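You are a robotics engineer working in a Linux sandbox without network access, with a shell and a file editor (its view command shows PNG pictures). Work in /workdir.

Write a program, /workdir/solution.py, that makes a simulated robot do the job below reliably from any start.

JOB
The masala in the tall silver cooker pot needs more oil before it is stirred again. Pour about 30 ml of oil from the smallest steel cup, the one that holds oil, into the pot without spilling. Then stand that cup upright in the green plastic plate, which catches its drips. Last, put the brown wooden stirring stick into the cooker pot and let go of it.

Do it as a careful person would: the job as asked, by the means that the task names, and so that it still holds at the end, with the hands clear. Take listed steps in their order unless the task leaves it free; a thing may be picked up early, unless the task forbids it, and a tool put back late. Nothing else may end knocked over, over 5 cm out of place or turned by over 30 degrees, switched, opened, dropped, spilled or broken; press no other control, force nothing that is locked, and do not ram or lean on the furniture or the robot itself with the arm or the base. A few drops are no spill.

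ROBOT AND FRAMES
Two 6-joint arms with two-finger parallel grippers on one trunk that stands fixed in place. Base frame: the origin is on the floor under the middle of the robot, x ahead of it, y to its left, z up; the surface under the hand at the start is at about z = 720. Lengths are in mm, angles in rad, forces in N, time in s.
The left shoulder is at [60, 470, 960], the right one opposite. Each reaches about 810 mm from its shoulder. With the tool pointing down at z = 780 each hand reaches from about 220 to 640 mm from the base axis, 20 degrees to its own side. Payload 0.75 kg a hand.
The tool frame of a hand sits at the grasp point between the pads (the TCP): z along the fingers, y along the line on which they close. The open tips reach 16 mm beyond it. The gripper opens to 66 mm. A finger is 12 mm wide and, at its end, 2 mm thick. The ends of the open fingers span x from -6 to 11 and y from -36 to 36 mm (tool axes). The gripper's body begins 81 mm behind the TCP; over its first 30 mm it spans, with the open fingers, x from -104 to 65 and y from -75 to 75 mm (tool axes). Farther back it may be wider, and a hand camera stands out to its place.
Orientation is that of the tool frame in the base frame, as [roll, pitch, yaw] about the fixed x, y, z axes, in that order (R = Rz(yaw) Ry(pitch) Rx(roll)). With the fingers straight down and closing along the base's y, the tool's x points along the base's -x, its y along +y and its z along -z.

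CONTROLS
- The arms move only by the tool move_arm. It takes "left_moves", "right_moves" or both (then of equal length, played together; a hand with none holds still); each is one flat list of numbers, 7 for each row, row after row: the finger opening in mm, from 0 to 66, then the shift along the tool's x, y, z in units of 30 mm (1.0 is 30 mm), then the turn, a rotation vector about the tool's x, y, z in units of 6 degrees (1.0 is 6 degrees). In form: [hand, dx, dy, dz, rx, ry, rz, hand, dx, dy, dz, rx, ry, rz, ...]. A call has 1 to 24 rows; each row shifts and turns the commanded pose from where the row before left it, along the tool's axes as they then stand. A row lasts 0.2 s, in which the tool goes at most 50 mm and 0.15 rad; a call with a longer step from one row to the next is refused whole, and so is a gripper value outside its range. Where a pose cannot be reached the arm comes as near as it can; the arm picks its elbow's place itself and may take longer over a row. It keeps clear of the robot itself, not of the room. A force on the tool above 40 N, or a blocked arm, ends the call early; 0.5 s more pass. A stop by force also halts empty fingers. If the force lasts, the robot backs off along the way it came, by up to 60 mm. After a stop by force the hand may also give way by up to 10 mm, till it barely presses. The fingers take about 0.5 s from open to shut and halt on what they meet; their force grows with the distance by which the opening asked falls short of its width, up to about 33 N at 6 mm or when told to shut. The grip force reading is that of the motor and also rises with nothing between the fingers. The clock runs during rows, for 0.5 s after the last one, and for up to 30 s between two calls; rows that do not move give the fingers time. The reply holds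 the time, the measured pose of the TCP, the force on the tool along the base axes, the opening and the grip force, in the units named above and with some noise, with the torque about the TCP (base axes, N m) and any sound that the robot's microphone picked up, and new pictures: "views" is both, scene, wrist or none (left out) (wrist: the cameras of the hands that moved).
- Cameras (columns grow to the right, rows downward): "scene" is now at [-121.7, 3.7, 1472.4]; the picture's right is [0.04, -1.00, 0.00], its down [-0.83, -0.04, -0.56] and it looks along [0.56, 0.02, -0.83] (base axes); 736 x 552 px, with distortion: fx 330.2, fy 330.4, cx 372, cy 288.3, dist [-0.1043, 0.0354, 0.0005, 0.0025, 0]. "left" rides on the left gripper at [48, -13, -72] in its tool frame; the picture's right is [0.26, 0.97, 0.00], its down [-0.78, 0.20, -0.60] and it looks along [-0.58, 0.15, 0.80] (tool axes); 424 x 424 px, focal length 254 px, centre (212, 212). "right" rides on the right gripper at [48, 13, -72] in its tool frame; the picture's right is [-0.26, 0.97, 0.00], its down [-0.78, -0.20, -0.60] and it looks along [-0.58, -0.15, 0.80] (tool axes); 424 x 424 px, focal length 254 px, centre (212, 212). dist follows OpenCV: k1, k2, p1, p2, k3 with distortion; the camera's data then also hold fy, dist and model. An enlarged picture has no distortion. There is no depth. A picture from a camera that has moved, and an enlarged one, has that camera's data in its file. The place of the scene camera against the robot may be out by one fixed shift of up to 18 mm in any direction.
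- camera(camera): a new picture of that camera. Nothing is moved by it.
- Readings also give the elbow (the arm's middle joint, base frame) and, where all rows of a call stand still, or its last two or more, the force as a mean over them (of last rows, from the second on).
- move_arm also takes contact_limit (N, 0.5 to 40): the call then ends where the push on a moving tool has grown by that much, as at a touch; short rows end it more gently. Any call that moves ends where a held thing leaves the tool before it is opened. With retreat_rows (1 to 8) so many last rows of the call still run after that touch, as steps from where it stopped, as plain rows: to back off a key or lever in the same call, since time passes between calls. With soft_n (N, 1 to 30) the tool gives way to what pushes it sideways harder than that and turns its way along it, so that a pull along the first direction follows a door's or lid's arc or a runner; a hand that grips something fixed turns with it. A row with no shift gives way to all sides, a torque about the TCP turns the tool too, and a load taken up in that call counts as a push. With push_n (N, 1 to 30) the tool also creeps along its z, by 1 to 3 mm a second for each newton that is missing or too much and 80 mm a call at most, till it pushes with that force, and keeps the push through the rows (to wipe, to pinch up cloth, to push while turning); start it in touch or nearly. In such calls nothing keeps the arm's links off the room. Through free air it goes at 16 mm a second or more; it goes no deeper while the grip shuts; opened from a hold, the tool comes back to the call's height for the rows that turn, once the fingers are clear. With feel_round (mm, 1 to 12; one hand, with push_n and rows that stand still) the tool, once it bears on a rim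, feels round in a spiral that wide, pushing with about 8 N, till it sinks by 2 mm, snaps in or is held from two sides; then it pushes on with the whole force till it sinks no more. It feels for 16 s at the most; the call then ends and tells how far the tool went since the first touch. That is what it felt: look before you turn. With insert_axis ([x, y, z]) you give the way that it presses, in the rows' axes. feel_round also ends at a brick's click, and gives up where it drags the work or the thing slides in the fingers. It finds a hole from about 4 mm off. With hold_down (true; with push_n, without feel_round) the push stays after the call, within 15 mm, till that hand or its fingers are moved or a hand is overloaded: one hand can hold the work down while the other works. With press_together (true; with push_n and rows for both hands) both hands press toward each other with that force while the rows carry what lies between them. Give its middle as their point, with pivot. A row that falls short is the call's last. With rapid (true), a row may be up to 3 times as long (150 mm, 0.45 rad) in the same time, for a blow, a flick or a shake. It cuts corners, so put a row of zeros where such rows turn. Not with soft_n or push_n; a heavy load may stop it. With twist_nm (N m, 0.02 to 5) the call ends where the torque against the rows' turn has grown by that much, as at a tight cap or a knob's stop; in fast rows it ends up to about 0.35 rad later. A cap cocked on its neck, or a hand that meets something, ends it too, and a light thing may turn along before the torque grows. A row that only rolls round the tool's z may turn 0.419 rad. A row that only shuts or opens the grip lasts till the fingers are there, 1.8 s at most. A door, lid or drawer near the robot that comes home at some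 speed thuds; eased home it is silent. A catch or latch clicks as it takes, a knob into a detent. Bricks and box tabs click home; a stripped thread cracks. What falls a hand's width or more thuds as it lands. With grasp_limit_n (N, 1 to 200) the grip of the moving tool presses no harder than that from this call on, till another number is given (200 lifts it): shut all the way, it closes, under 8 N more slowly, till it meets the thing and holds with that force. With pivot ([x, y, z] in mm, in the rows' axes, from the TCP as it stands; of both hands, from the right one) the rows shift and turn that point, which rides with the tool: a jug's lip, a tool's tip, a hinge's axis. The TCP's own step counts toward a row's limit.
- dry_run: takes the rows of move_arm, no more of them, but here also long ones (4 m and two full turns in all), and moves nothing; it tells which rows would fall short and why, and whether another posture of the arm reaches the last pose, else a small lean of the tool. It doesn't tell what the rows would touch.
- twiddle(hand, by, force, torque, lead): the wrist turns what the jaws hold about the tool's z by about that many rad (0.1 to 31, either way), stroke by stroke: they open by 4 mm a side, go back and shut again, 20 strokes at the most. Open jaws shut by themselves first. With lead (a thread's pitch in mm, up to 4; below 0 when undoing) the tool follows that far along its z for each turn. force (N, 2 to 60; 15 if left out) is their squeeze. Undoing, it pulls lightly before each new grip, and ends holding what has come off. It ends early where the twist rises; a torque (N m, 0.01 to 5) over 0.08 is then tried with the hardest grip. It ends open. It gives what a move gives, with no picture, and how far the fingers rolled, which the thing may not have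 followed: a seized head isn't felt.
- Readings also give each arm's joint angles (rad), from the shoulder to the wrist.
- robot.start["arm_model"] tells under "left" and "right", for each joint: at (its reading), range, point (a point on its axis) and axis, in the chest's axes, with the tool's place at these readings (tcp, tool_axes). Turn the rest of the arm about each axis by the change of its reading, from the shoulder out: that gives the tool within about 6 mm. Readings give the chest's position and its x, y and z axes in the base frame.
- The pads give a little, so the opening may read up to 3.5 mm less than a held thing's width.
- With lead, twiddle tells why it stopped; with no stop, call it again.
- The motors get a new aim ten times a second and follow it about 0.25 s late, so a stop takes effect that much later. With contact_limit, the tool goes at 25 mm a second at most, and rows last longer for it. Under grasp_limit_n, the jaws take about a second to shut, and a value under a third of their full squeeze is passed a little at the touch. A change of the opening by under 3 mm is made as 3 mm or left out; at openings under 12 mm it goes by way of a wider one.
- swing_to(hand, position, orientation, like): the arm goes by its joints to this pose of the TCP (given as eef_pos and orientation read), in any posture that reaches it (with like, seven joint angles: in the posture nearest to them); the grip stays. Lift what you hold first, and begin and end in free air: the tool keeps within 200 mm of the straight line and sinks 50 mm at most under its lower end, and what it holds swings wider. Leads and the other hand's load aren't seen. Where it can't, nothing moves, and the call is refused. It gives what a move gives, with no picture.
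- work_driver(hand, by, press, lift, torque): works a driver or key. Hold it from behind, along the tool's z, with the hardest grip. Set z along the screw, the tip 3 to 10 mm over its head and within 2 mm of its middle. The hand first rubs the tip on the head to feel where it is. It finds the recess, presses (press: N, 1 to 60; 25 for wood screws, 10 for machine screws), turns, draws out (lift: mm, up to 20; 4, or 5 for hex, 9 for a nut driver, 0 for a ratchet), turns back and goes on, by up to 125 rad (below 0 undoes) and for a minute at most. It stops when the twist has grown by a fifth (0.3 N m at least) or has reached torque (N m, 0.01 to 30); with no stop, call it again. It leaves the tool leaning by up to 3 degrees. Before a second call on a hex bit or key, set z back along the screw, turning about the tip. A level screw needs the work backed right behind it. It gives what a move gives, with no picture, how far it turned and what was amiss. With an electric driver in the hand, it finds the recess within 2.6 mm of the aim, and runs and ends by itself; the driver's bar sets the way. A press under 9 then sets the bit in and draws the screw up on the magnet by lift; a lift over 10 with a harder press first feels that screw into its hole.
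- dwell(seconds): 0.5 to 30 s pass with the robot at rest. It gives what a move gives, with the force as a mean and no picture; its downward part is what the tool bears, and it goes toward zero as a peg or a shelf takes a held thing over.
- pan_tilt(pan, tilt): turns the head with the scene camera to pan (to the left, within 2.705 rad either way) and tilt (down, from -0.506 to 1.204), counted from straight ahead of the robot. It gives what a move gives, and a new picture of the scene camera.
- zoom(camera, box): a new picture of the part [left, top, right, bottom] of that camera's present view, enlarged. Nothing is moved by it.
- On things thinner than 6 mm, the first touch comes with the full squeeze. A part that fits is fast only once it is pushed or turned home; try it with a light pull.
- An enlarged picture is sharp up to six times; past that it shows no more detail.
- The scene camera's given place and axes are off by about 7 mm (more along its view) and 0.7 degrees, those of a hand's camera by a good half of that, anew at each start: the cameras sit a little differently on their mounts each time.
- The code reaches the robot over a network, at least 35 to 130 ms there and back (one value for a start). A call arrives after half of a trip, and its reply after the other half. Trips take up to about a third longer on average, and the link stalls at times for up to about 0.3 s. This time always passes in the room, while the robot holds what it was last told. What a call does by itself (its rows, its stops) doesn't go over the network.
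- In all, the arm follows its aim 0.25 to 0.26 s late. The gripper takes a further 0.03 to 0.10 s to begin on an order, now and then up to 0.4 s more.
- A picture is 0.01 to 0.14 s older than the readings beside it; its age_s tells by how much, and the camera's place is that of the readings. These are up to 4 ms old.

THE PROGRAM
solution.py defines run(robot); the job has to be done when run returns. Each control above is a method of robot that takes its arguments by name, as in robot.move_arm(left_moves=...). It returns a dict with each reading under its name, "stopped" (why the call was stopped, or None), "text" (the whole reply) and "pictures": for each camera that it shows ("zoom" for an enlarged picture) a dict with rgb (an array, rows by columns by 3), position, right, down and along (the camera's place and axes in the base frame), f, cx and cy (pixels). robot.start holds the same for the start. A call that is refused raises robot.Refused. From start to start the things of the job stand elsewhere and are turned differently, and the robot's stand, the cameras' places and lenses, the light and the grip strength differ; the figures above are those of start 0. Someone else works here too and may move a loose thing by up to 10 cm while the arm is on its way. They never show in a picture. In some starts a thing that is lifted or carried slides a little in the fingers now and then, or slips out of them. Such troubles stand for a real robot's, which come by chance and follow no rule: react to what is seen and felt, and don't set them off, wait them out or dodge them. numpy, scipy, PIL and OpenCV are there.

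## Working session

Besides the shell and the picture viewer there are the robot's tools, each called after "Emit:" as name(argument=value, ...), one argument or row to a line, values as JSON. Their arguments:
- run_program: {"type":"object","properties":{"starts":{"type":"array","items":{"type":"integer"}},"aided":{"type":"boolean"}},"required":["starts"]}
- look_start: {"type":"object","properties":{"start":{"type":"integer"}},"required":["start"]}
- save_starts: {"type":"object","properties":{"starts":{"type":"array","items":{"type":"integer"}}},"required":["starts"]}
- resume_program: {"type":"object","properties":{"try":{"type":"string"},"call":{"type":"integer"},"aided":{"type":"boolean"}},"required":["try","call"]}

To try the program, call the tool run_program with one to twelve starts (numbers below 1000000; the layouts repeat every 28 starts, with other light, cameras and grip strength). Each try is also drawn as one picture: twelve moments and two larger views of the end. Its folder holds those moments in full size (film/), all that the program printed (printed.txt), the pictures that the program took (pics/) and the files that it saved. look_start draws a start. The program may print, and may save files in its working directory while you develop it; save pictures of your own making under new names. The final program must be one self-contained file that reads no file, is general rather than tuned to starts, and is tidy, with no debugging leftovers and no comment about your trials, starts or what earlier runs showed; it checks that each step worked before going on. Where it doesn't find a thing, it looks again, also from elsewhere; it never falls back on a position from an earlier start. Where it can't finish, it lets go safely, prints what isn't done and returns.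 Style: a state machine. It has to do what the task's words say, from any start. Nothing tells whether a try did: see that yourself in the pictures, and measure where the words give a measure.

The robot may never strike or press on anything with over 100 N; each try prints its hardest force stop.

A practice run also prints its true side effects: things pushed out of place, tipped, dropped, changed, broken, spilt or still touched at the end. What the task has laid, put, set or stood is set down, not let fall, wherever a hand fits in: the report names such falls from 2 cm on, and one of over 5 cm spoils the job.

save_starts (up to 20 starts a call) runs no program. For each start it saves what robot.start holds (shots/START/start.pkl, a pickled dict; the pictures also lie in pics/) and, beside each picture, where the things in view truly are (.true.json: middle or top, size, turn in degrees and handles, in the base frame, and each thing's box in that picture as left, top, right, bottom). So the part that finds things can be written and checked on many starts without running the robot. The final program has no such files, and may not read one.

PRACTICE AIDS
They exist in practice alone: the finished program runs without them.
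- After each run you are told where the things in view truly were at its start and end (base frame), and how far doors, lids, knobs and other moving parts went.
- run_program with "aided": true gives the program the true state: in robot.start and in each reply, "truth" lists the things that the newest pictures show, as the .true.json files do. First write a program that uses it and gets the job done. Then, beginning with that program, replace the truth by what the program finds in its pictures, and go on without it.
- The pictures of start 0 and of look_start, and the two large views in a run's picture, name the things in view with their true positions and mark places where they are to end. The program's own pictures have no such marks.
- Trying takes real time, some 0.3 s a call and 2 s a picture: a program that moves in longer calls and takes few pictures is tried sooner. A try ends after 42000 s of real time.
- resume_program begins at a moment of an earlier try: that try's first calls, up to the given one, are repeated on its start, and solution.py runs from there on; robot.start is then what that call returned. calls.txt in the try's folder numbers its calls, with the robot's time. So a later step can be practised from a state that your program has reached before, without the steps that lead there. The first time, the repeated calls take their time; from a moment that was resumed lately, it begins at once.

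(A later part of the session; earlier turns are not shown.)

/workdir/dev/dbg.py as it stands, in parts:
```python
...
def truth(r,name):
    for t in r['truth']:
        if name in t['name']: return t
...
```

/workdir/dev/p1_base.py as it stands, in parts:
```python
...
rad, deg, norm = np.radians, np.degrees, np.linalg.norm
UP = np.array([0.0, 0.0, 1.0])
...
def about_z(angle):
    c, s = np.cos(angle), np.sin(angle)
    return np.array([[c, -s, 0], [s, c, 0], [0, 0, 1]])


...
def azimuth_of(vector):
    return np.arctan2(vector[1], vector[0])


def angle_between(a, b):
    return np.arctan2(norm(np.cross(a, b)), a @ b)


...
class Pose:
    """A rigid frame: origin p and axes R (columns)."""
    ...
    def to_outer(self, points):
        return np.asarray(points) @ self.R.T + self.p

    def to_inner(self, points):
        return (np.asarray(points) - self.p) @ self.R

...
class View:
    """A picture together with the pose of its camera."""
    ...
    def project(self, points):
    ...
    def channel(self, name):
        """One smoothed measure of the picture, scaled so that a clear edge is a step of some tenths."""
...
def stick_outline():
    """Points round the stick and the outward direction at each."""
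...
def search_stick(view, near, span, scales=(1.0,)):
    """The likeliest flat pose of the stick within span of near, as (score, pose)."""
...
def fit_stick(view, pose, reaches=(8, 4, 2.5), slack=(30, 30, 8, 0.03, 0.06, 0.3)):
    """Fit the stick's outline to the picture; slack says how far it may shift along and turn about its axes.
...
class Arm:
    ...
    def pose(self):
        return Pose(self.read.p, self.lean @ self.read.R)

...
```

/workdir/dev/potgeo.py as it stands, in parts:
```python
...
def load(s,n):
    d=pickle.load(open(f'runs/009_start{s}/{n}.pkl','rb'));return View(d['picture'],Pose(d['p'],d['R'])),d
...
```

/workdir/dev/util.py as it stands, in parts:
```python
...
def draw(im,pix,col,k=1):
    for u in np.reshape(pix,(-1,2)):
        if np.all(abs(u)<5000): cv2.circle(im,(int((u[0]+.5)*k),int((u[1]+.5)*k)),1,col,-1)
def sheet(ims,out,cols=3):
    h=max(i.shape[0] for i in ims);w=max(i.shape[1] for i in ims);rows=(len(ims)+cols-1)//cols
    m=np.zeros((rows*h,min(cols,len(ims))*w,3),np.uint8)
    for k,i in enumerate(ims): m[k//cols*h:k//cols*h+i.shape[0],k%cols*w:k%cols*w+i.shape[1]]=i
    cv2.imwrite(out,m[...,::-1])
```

View /workdir/dev/a.png

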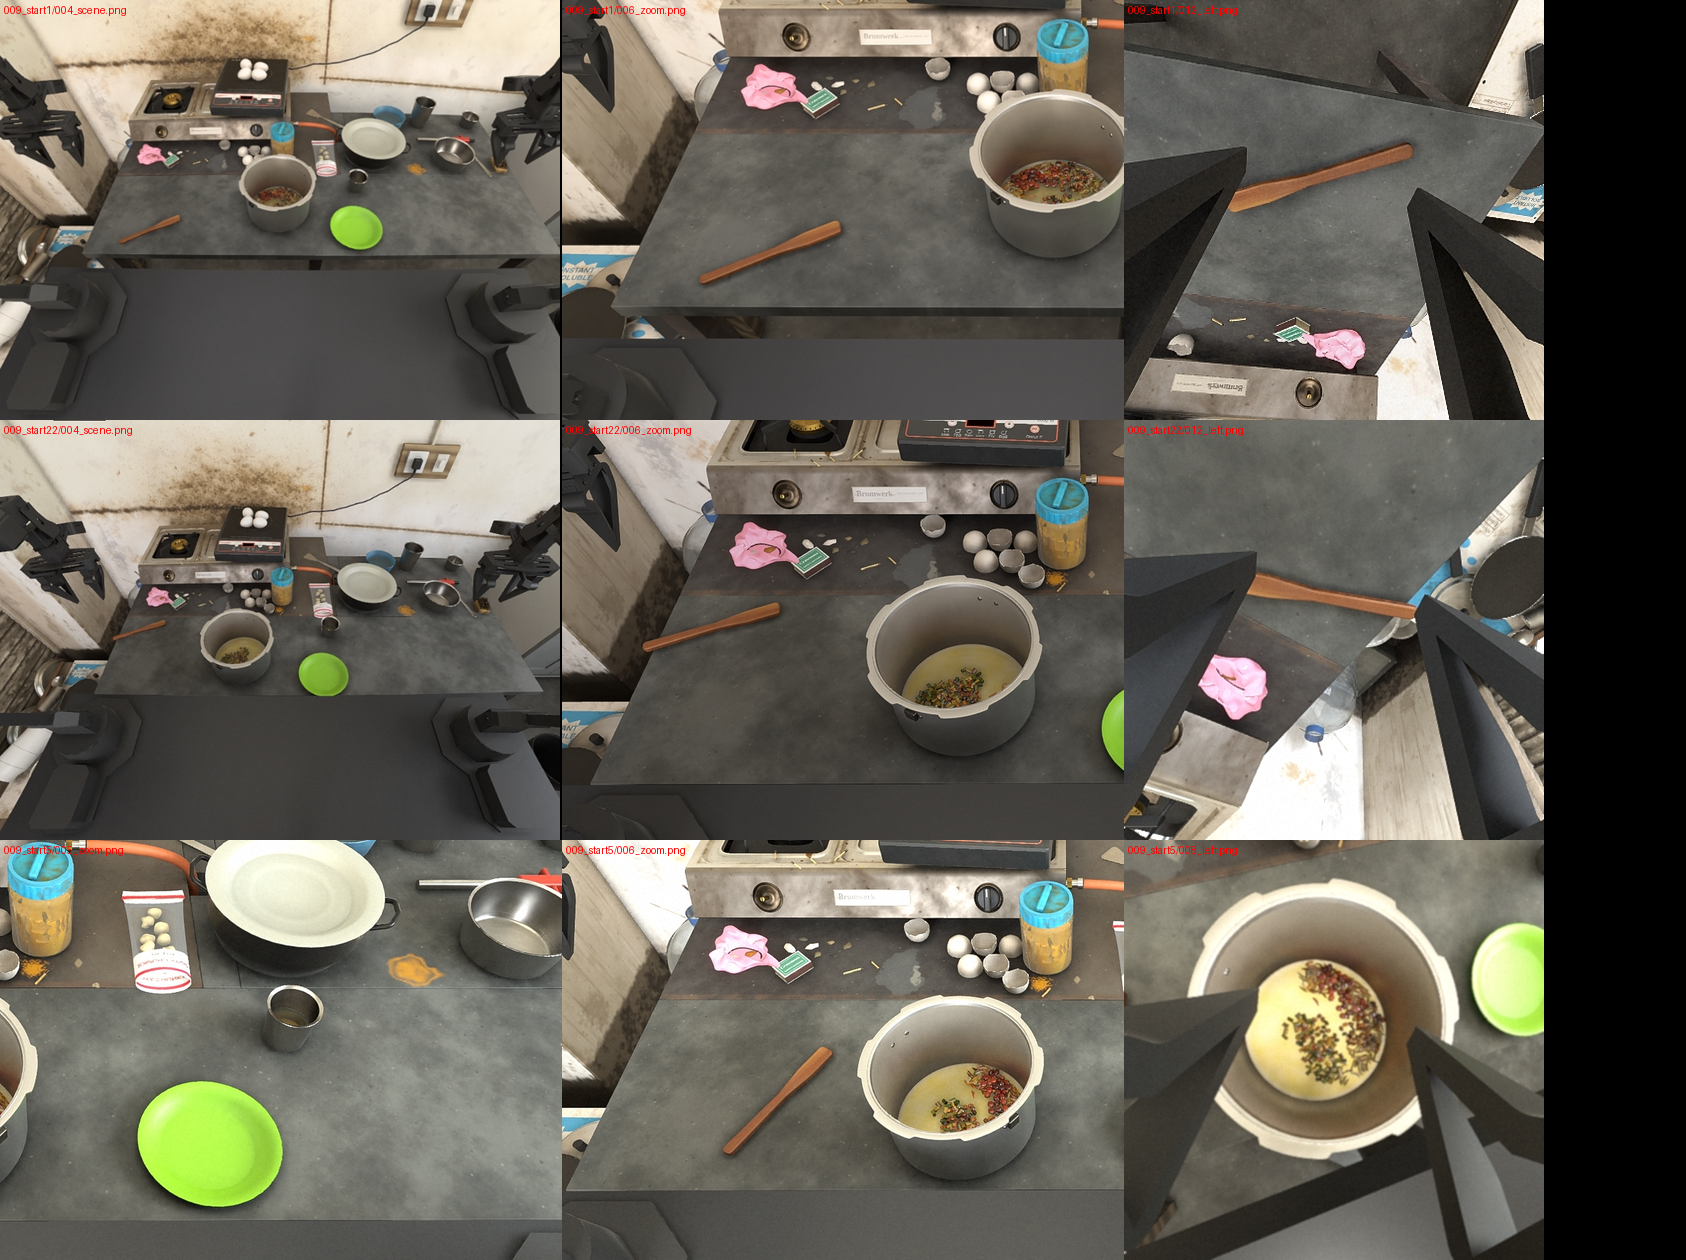

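```bash
cd /workdir; cat > dev/det2.py <<'EOF'
for f in ('p1_base','p2_oil','dbg','util'): exec(open(f'dev/{f}.py').read())
import time
ims=[]
for s in (1,5,7,22):
  for n in ('zl','stick'):
    d=pickle.load(open(f'runs/009_start{s}/{n}.pkl','rb'));v=View(d['picture'],Pose(d['p'],d['R']))
    t=truth(d,'stirring');t0=time.time()
    sc,c=search_stick(v,[430,330,724.5] if n=='zl' else t['centre'],300 if n=='zl' else 100,scales=(1,) if n=='zl' else (.9,1,1.1))
    o=f'{s} {n} {sc:.2f} {time.time()-t0:.1f}'
    for fl in (0,np.pi):
        c2,sh=fit_stick(v,c@Pose([0,0,0],about_z(fl)),(8,4,2.5))
        o+=f" | {np.round(c2.p-t['centre']).astype(int)} {(deg(azimuth_of(c2.R[:,0]))-t['yaw']+180)%360-180:.1f} tilt {deg(angle_between(c2.axis,UP)):.1f} {sh:.2f}"
        if fl==0:
            im=v.rgb.astype(np.uint8).copy();im=cv2.resize(im,None,fx=2,fy=2,interpolation=cv2.INTER_CUBIC);px=v.project(c2.to_outer(stick_outline()[0]+[0,0,3.5]));draw(im,px,(0,255,0),2)
            m=(px.mean(0)*2).astype(int);w=np.clip(v.channel('wood')*300,0,255).astype(np.uint8);w=cv2.resize(w,None,fx=2,fy=2)
            a=(slice(max(0,m[1]-200),m[1]+200),slice(max(0,m[0]-220),m[0]+220))
            ims+= [im[a],np.dstack([w[a]]*3)]
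    print(o)
sheet(ims,'dev/a.png',4)
EOF
python3 dev/det2.py
```

```text
1 zl 0.80 0.4 | [ 11 -10   4] -3.2 tilt 3.2 1.00 | [13 -8 -1] 177.0 tilt 23.7 0.63
1 stick 0.93 0.5 | [ 1  1 -6] -4.5 tilt 2.8 0.96 | [-27  25  23] 151.9 tilt 43.9 0.90
5 zl 0.81 0.4 | [-2 18  6] 0.4 tilt 0.4 1.00 | [ 0 21  0] 178.2 tilt 24.4 0.63
5 stick 0.95 0.5 | [-6 -4 12] 3.1 tilt 5.6 1.00 | [-36  14   4] 167.8 tilt 54.8 0.89
7 zl 0.73 0.4 | [-2  5 14] -2.0 tilt 4.2 1.00 | [10 12 -1] 179.2 tilt 16.3 0.63
7 stick 0.84 0.5 | [ 3 -4  8] 7.2 tilt 3.3 0.83 | [-1 86 -1] 130.7 tilt 58.4 0.74
22 zl 0.67 0.4 | [-29 -16   1] -2.2 tilt 2.5 1.00 | [-26 -14  -3] 178.4 tilt 13.2 0.67
22 stick 0.82 0.6 | [ 11  33 -28] -14.6 tilt 9.6 0.91 | [-16  32  19] 153.4 tilt 34.7 0.92
```

View /workdir/dev/a.png

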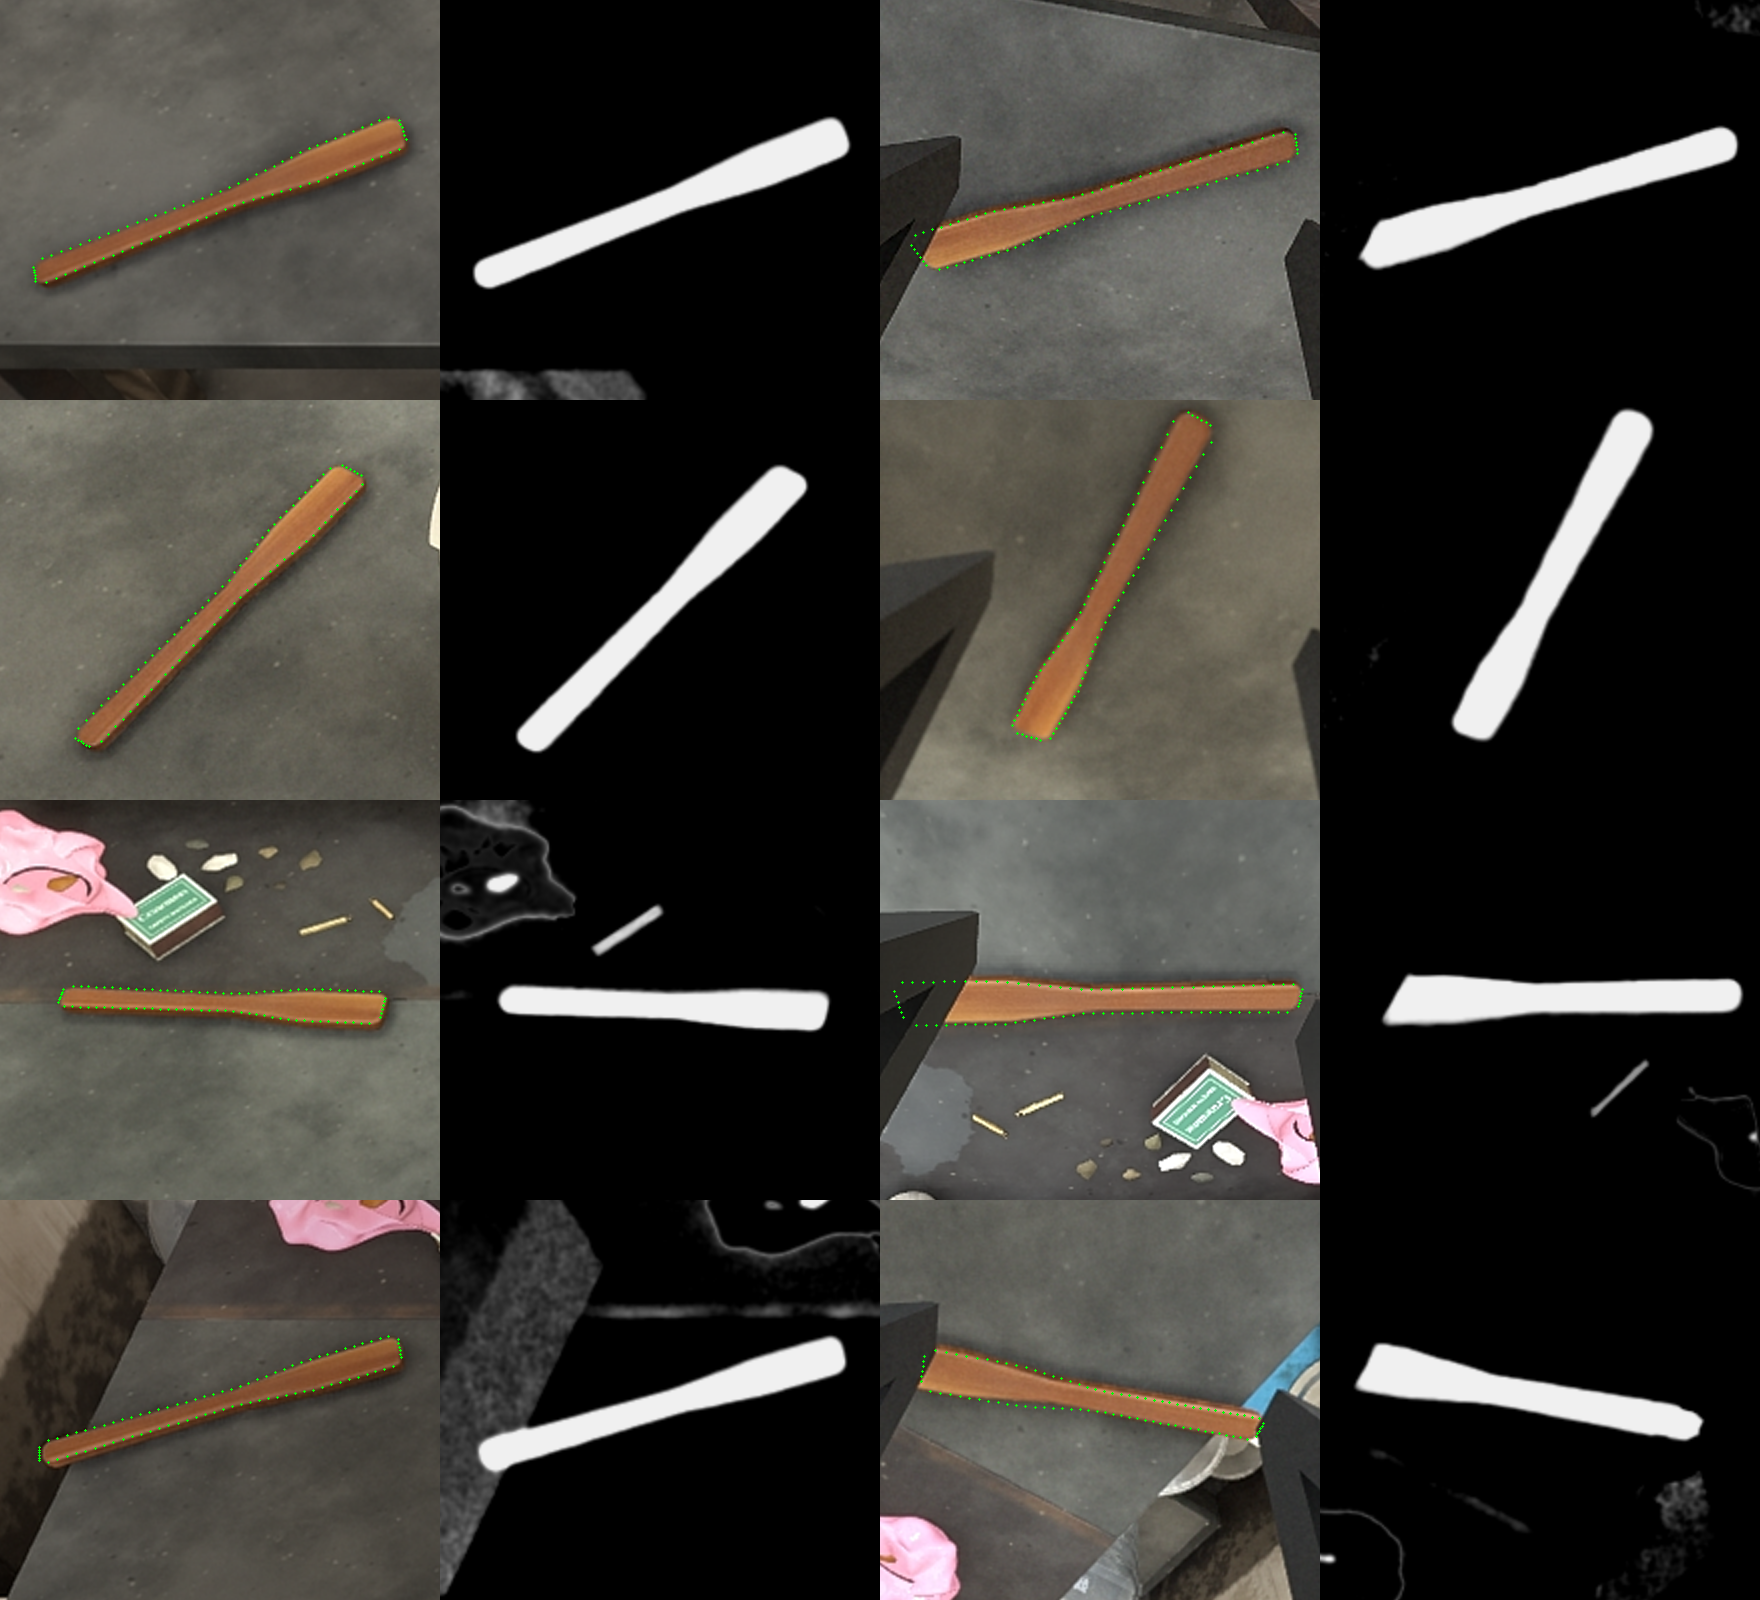

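```bash
cd /workdir; cat > dev/det3.py <<'EOF'
for f in ('p1_base','p2_oil','dbg','util'): exec(open(f'dev/{f}.py').read())
# measure the stick's true outline from the four zooms and wrist views, with a linear channel
for s in (1,5,7,22):
  for n in ('zl','stick'):
    d=pickle.load(open(f'runs/009_start{s}/{n}.pkl','rb'));v=View(d['picture'],Pose(d['p'],d['R']))
    t=truth(d,'stirring')
    sc,c=search_stick(v,[430,330,724.5] if n=='zl' else t['centre'],300 if n=='zl' else 100,scales=(1,) if n=='zl' else (.9,1,1.1))
    r,g,b=np.moveaxis(gaussian_filter(v.rgb,(.9,.9,0)),-1,0)
    v.channels['wood']=(r-g)/60
    o=f'{s} {n} {sc:.2f}'
    for fl in (0,np.pi):
        c2,sh=fit_stick(v,c@Pose([0,0,0],about_z(fl)),(8,4,2.5),slack=(30,30,8,.003,.006,.3))
        o+=f" | {np.round(c2.p-t['centre']).astype(int)} {(deg(azimuth_of(c2.R[:,0]))-t['yaw']+180)%360-180:.1f} tilt {deg(angle_between(c2.axis,UP)):.1f} {sh:.2f}"
        if fl==0: good=c2
    print(o)
    if n=='stick':
        xs=np.arange(-95,96,10.);w=[]
        for x in xs:
            ys=np.arange(-22,22,.1);px=v.project(good.to_outer(np.stack([x+0*ys,ys,0*ys],1)))
            val=map_coordinates(v.channels['wood'],px.T[::-1],order=1);lo=np.median(np.r_[val[:20],val[-20:]]);w.append(np.sum(val>(lo+np.percentile(val,85))/2)*.1)
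        print(np.round(w,1),good.to_inner(v.pose.p))
    print('colour',v.rgb[tuple(np.rint(v.project(good.to_outer([[50,0,4],[-70,0,4],[50,40,4]]))).astype(int).T[::-1])].tolist())
EOF
python3 dev/det3.py
```

```text
1 zl 0.80 | [ 21  -2 -12] -0.5 tilt 0.1 1.00 | [18 -4 -8] -177.0 tilt 0.0 0.66
colour [[146.0, 89.0, 58.0], [164.0, 105.0, 63.0], [89.0, 88.0, 82.0]]
1 stick 0.93 | [  4   1 -12] -3.2 tilt 0.2 0.91 | [ 1 -2 -5] -179.8 tilt 0.0 0.59
[20.2 26.  26.  26.5 25.9 23.6 21.6 18.8 16.4 15.4 15.5 15.1 16.  16.3 16.5 16.8 17.1 17.  17.9 17.4] [ 62.54 120.91 229.78]
colour [[145.0, 92.0, 64.0], [166.0, 107.0, 67.0], [93.0, 93.0, 89.0]]
5 zl 0.81 | [ 4 24 -5] 0.4 tilt 0.1 1.00 | [ 3 23 -1] 177.7 tilt 0.0 0.51
colour [[157.0, 98.0, 65.0], [186.0, 120.0, 72.0], [87.0, 87.0, 77.0]]
5 stick 0.95 | [-1 -4 -4] 2.1 tilt 0.3 1.00 | [-1 -4 -3] 178.9 tilt 0.0 0.58
[24.6 24.5 25.  24.7 24.6 23.1 20.4 18.4 16.  13.6 14.4 14.  14.7 14.4 14.6 14.5 15.6 16.  16.  16. ] [126.17  40.1  232.67]
colour [[148.0, 94.0, 63.0], [182.0, 114.0, 66.0], [86.0, 82.0, 71.0]]
7 zl 0.73 | [ 26  21 -18] 0.2 tilt 0.2 1.00 | [ 24  19 -15] 177.2 tilt 0.1 0.56
colour [[162.0, 102.0, 62.0], [171.0, 110.0, 63.0], [97.0, 98.0, 87.0]]
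7 stick 0.84 | [ 19   5 -23] 8.9 tilt 0.0 0.93 | [ 24   8 -34] -168.2 tilt 0.0 0.63
[16.6 28.2 28.9 28.9 26.9 24.5 22.4 19.2 17.  16.9 16.9 17.5 17.7 18.1 18.3 18.5 18.5 18.8 18.4 18.2] [ 22.81 141.28 259.2 ]
colour [[173.0, 114.0, 79.0], [174.0, 115.0, 76.0], [105.0, 107.0, 103.0]]
22 zl 0.67 | [ -9   0 -24] 0.1 tilt 0.1 1.00 | [-11  -1 -22] 178.0 tilt 0.1 0.57
colour [[131.0, 77.0, 47.0], [136.0, 84.0, 48.0], [77.0, 75.0, 68.0]]
22 stick 0.82 | [ 20  31 -42] -9.0 tilt 0.0 0.97 | [ 20  31 -43] 173.0 tilt 0.0 0.62
[27.8 30.3 29.6 26.9 24.9 22.5 19.4 17.6 18.2 18.5 19.2 19.2 19.6 20.3 20.4 20.7 21.7 21.5 21.1 23.6] [-30.58 148.54 265.21]
colour [[165.0, 106.0, 70.0], [164.0, 106.0, 71.0], [92.0, 93.0, 90.0]]
```

```bash
cd /workdir; cat runs/007_start0/printed.txt | cut -c1-260 | head -60; head -30 runs/007_start0/calls.txt | cut -c1-200; python3 - <<'EOF'
import json,numpy as np
def tr(T,n): return [t for t in T if n in t['name']][0]
for s in range(28):
    T=json.load(open(f'shots/{s}/pics/000_scene.true.json'))['things']
    p,c,pl,st=(tr(T,n) for n in('cooker','oil cup','green','stirring'))
    L,R=np.array([60,470]),np.array([60,-470]);d=lambda t,s:int(np.linalg.norm(np.array(t['centre'][:2])-s))
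    y=np.radians(st['yaw']);g=np.array(st['centre'][:2])+70*np.array([np.cos(y),np.sin(y)])
    az=np.degrees(np.arctan2(*(g-L)[::-1]))
    print(s,'pot',p['centre'][:2],'DL',d(p,L),'DR',d(p,R),'cupD',d(c,R),'plateD',d(pl,R),'grasp',g.round(),int(np.linalg.norm(g-L)),'handle vs radial',int((st['yaw']-az+180)%360-180),'pot gap',int(np.linalg.norm(g-p['centre'][:2])))
EOF
```

```text
0 150 cup [ 480.93 -345.93  719.73] [0.98 0.9  1.  ] lean [-6.74 -2.39  0.  ] rel [  4.11  12.56 149.34] q [  6.47   7.91 124.1   60.39  27.79  90.99] [ 0.3 -1.7  4.1]
25 55 cup [ 488.83 -352.45  720.59] [0.86 0.92 0.84] lean [-5.11 -2.64  0.  ] rel [-26.54  13.03  53.67] q [ -1.72  23.72 128.51  91.79  34.09  51.8 ] [2.7 0.9 4.5]
28 10 cup [ 490.92 -349.39  722.39] [0.16 0.23 0.47] lean [-7.62 -3.45  0.  ] rel [-32.18   3.22   7.  ] q [ -2.41  32.09 125.99  98.61  33.52  41.6 ] [ 11.1  -0.4 -10.3]
14 0 cup [ 490.19 -345.68  721.82] [0.16 0.22 0.53] lean [-7.87 -3.74  0.  ] rel [-15.83   0.4   -0.78] q [ -1.09  35.41 122.21  98.09  35.12  44.58] [-3.3 -0.7  3.8]
0 0 cup [ 487.55 -341.83  720.99] [0.77 0.84 1.  ] lean [-4.69 -2.94  0.  ] rel [-0.63 -0.93 -0.15] q [  0.97  36.38 119.98  98.49  34.61  46.58] [-0.4  0.6  2.3]
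None 51.8
0 38.1 2.114216779576993 [ 44.12  26.7   93.39  50.19  27.67 118.72] [420.22 -12.1  915.49] [411.0, -5.0, 914.0] 5 None
30 44.5 29.741483325171316 [43.89 31.11 82.1  30.42 40.51 90.7 ] [423.86 -13.36 906.76] [416.0, -9.0, 905.0] 32 None
50 50.1 49.60598369887849 [43.32 31.28 83.59 38.79 36.1  48.19] [426.87  -8.79 906.16] [416.0, -4.0, 903.0] 53 None
55 54.3 54.03699640688623 [43.2  31.28 86.12 42.97 33.12 37.3 ] [426.35 -10.77 897.66] [415.0, -6.0, 894.0] 57 None
60 55.8 59.68510602951 [42.91 30.42 88.58 51.8  30.6  22.4 ] [425.51  -8.8  902.33] [412.0, -4.0, 898.0] 63 None
60 57.8 59.69918732186216 [42.8  30.42 88.69 51.91 30.6  22.29] [425.55  -9.13 902.53] [412.0, -4.0, 898.0] 63 None
60 61.6 59.75768897043185 [42.8  30.19 88.81 52.02 30.48 22.17] [425.83  -9.65 903.09] [412.0, -5.0, 899.0] 63 None
60 68.3 59.900958868493646 [42.8  30.02 88.92 52.02 30.48 22.17] [426.02  -9.85 904.42] [413.0, -5.0, 900.0] 63 None
0 78.8 0.1356791714990562 [ 43.89  27.9   93.62  53.8   28.3  116.31] [417.89 -10.91 905.15] [408.0, -4.0, 903.0] 3 None
66 86.0 66.31038603701246 [42.23 29.22 90.99 62.8  28.59  5.67] [429.48  -9.09 912.83] [414.0, -4.0, 907.0] 70 None
66 87.8 66.30566841225595 [42.11 29.11 91.1  63.03 28.48  5.61] [429.5   -9.43 912.92] [415.0, -4.0, 908.0] 70 None
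66 91.6 66.32897308073304 [42.11 28.99 91.21 63.03 28.48  5.61] [429.47  -9.99 913.24] [415.0, -4.0, 908.0] 70 None
66 98.3 66.4131056407837 [42.11 28.88 91.27 63.03 28.42  5.61] [429.69 -10.43 914.13] [415.0, -5.0, 909.0] 70 None
0 109.3 0.5049071456477475 [ 44.    28.3   93.22  53.11  28.42 116.71] [418.07 -10.17 902.84] [408.0, -4.0, 901.0] 3 None
72 123.5 72.126608015969 [ 41.83  28.99  93.79  76.2   27.39 -12.78] [429.52  -8.97 913.24] [413.0, -3.0, 907.0] 75 None
0 134.7 0.30513206847295277 [ 43.89  28.02  93.79  53.8   28.19 116.2 ] [417.16 -11.61 903.59] [407.0, -5.0, 902.0] 3 None
78 149.1 78.11941518562534 [ 41.42  28.99  96.2   90.18  27.79 -31.4 ] [430.69  -8.24 915.16] [412.0, -1.0, 909.0] 81 None
0 160.7 0.34936350016529427 [ 43.89  27.9   94.08  54.32  28.07 115.28] [416.15 -12.05 902.5 ] [406.0, -5.0, 901.0] 3 None
98 176.3 99.91288243279213 [ 40.62  29.91 103.08 128.    40.79 -81.47] [431.06  -6.63 935.65] [407.0, 4.0, 928.0] 103 None
0 188.9 2.1039733373783926 [ 43.89  30.02  93.68  54.09  28.3  115.68] [415.15 -12.18 884.13] [405.0, -6.0, 882.0] 2 None
clock: 188.9
left_eef_pos: [309.1, 471.5, 1059.4]
left_orientation: [-3.124, -0.002, -3.141]
left_force: [-0.6, 0.7, -0.5]
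left_mean force: [0.15, -0.09, 0.1]
left_moment: [0.02, 0.0, 0.0]
left_opening: 65.9
left_gripper_force: 0.1
left_joint angles: [-0.021, -0.361, 0.0, 1.941, 0.017, 1.566, -0.021]
left_elbow: [9.8, 469.1, 1262.1]
right_eef_pos: [415.0, -21.7, 879.9]
right_orientation: [-2.946, -0.745, 1.07]
right_force: [12.0, 10.9, -7.1]
right_mean force: [13.03, 12.38, -6.09]
right_moment: [-0.11, 0.17, 0.33]
right_opening: 51.4
right_gripper_force: 32.0
right_joint angles: [0.766, 0.524, 0.0, 1.635, 0.944, 0.494, 2.019]
right_elbow: [205.0, -330.0, 1190.2]
chest position: [0.1, 0.0, 960.0]
chest axes: [[1.0, 0.0, 0.0], [0.0, 1.0, 0.0], [0.0, 0.0, 1.0]]
head pan, tilt: [0.044, 0.981]
1 4.3 s move_arm
2 6.5 s swing_to
3 8.0 s move_arm
4 8.9 s move_arm
5 9.0 s camera
6 11.0 s move_arm
7 12.0 s move_arm
8 12.1 s camera
9 13.6 s move_arm
10 14.4 s move_arm
11 15.3 s move_arm
12 16.1 s move_arm
13 16.9 s move_arm
14 17.8 s move_arm
15 17.9 s camera
16 19.2 s move_arm
17 20.2 s move_arm
18 21.1 s move_arm
19 21.9 s move_arm
20 22.0 s camera
21 23.3 s move_arm
22 24.2 s move_arm
23 25.1 s move_arm
24 25.9 s move_arm
25 26.0 s camera
26 28.1 s move_arm
27 28.2 s camera
28 31.1 s move_arm
29 35.5 s move_arm
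30 38.1 s dwell
0 pot [430.0, 0.0] DL 598 DR 598 cupD 438 plateD 330 grasp [574. 219.] 571 handle vs radial 27 pot gap 262
1 pot [453.0, 22.0] DL 595 DR 629 cupD 534 plateD 401 grasp [331. 488.] 271 handle vs radial 115 pot gap 481
2 pot [430.0, 0.0] DL 598 DR 598 cupD 501 plateD 349 grasp [420. 553.] 369 handle vs radial 55 pot gap 553
3 pot [386.0, 50.0] DL 531 DR 613 cupD 518 plateD 331 grasp [323. 257.] 338 handle vs radial -116 pot gap 215
4 pot [423.0, 109.0] DL 511 DR 683 cupD 502 plateD 355 grasp [423. 569.] 376 handle vs radial 104 pot gap 459
5 pot [337.0, 122.0] DL 444 DR 653 cupD 452 plateD 388 grasp [306. 420.] 251 handle vs radial 161 pot gap 299
6 pot [369.0, -53.0] DL 607 DR 519 cupD 488 plateD 305 grasp [278. 435.] 221 handle vs radial 125 pot gap 496
7 pot [430.0, 50.0] DL 559 DR 638 cupD 493 plateD 381 grasp [553. 449.] 493 handle vs radial 89 pot gap 417
8 pot [402.0, 55.0] DL 537 DR 626 cupD 462 plateD 341 grasp [308. 395.] 259 handle vs radial 110 pot gap 352
9 pot [316.0, 24.0] DL 514 DR 556 cupD 457 plateD 353 grasp [282. 345.] 254 handle vs radial 132 pot gap 322
10 pot [374.0, 8.0] DL 558 DR 571 cupD 470 plateD 325 grasp [266. 556.] 223 handle vs radial 126 pot gap 558
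11 pot [379.0, 48.0] DL 529 DR 608 cupD 460 plateD 307 grasp [395. 237.] 408 handle vs radial -131 pot gap 189
12 pot [430.0, -50.0] DL 638 DR 559 cupD 447 plateD 297 grasp [404. 288.] 389 handle vs radial 147 pot gap 338
13 pot [430.0, 50.0] DL 559 DR 638 cupD 482 plateD 340 grasp [268. 479.] 208 handle vs radial 135 pot gap 458
14 pot [480.0, 0.0] DL 630 DR 630 cupD 506 plateD 392 grasp [378. 407.] 324 handle vs radial 144 pot gap 419
15 pot [423.0, 62.0] DL 546 DR 644 cupD 580 plateD 378 grasp [463. 265.] 451 handle vs radial -118 pot gap 206
16 pot [430.0, 0.0] DL 598 DR 598 cupD 485 plateD 305 grasp [339. 305.] 324 handle vs radial -109 pot gap 318
17 pot [430.0, 50.0] DL 559 DR 638 cupD 471 plateD 392 grasp [245. 381.] 205 handle vs radial -117 pot gap 379
18 pot [335.0, 17.0] DL 529 DR 559 cupD 476 plateD 382 grasp [394. 457.] 334 handle vs radial 120 pot gap 443
19 pot [480.0, 0.0] DL 630 DR 630 cupD 548 plateD 379 grasp [298. 464.] 237 handle vs radial 114 pot gap 498
20 pot [394.0, -2.0] DL 578 DR 574 cupD 502 plateD 348 grasp [362. 154.] 436 handle vs radial -125 pot gap 159
21 pot [318.0, 121.0] DL 434 DR 644 cupD 502 plateD 377 grasp [521. 363.] 473 handle vs radial -43 pot gap 316
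22 pot [362.0, 148.0] DL 441 DR 687 cupD 518 plateD 422 grasp [460. 612.] 424 handle vs radial 93 pot gap 474
23 pot [430.0, 0.0] DL 598 DR 598 cupD 538 plateD 363 grasp [557. 184.] 573 handle vs radial 23 pot gap 223
24 pot [336.0, -81.0] DL 616 DR 476 cupD 476 plateD 332 grasp [524. 289.] 497 handle vs radial -50 pot gap 415
25 pot [430.0, -50.0] DL 638 DR 559 cupD 483 plateD 289 grasp [295. 225.] 339 handle vs radial -77 pot gap 306
26 pot [322.0, -31.0] DL 565 DR 511 cupD 455 plateD 263 grasp [450. 210.] 468 handle vs radial -43 pot gap 272
27 pot [480.0, 0.0] DL 630 DR 630 cupD 504 plateD 341 grasp [487. 258.] 476 handle vs radial -57 pot gap 258
```

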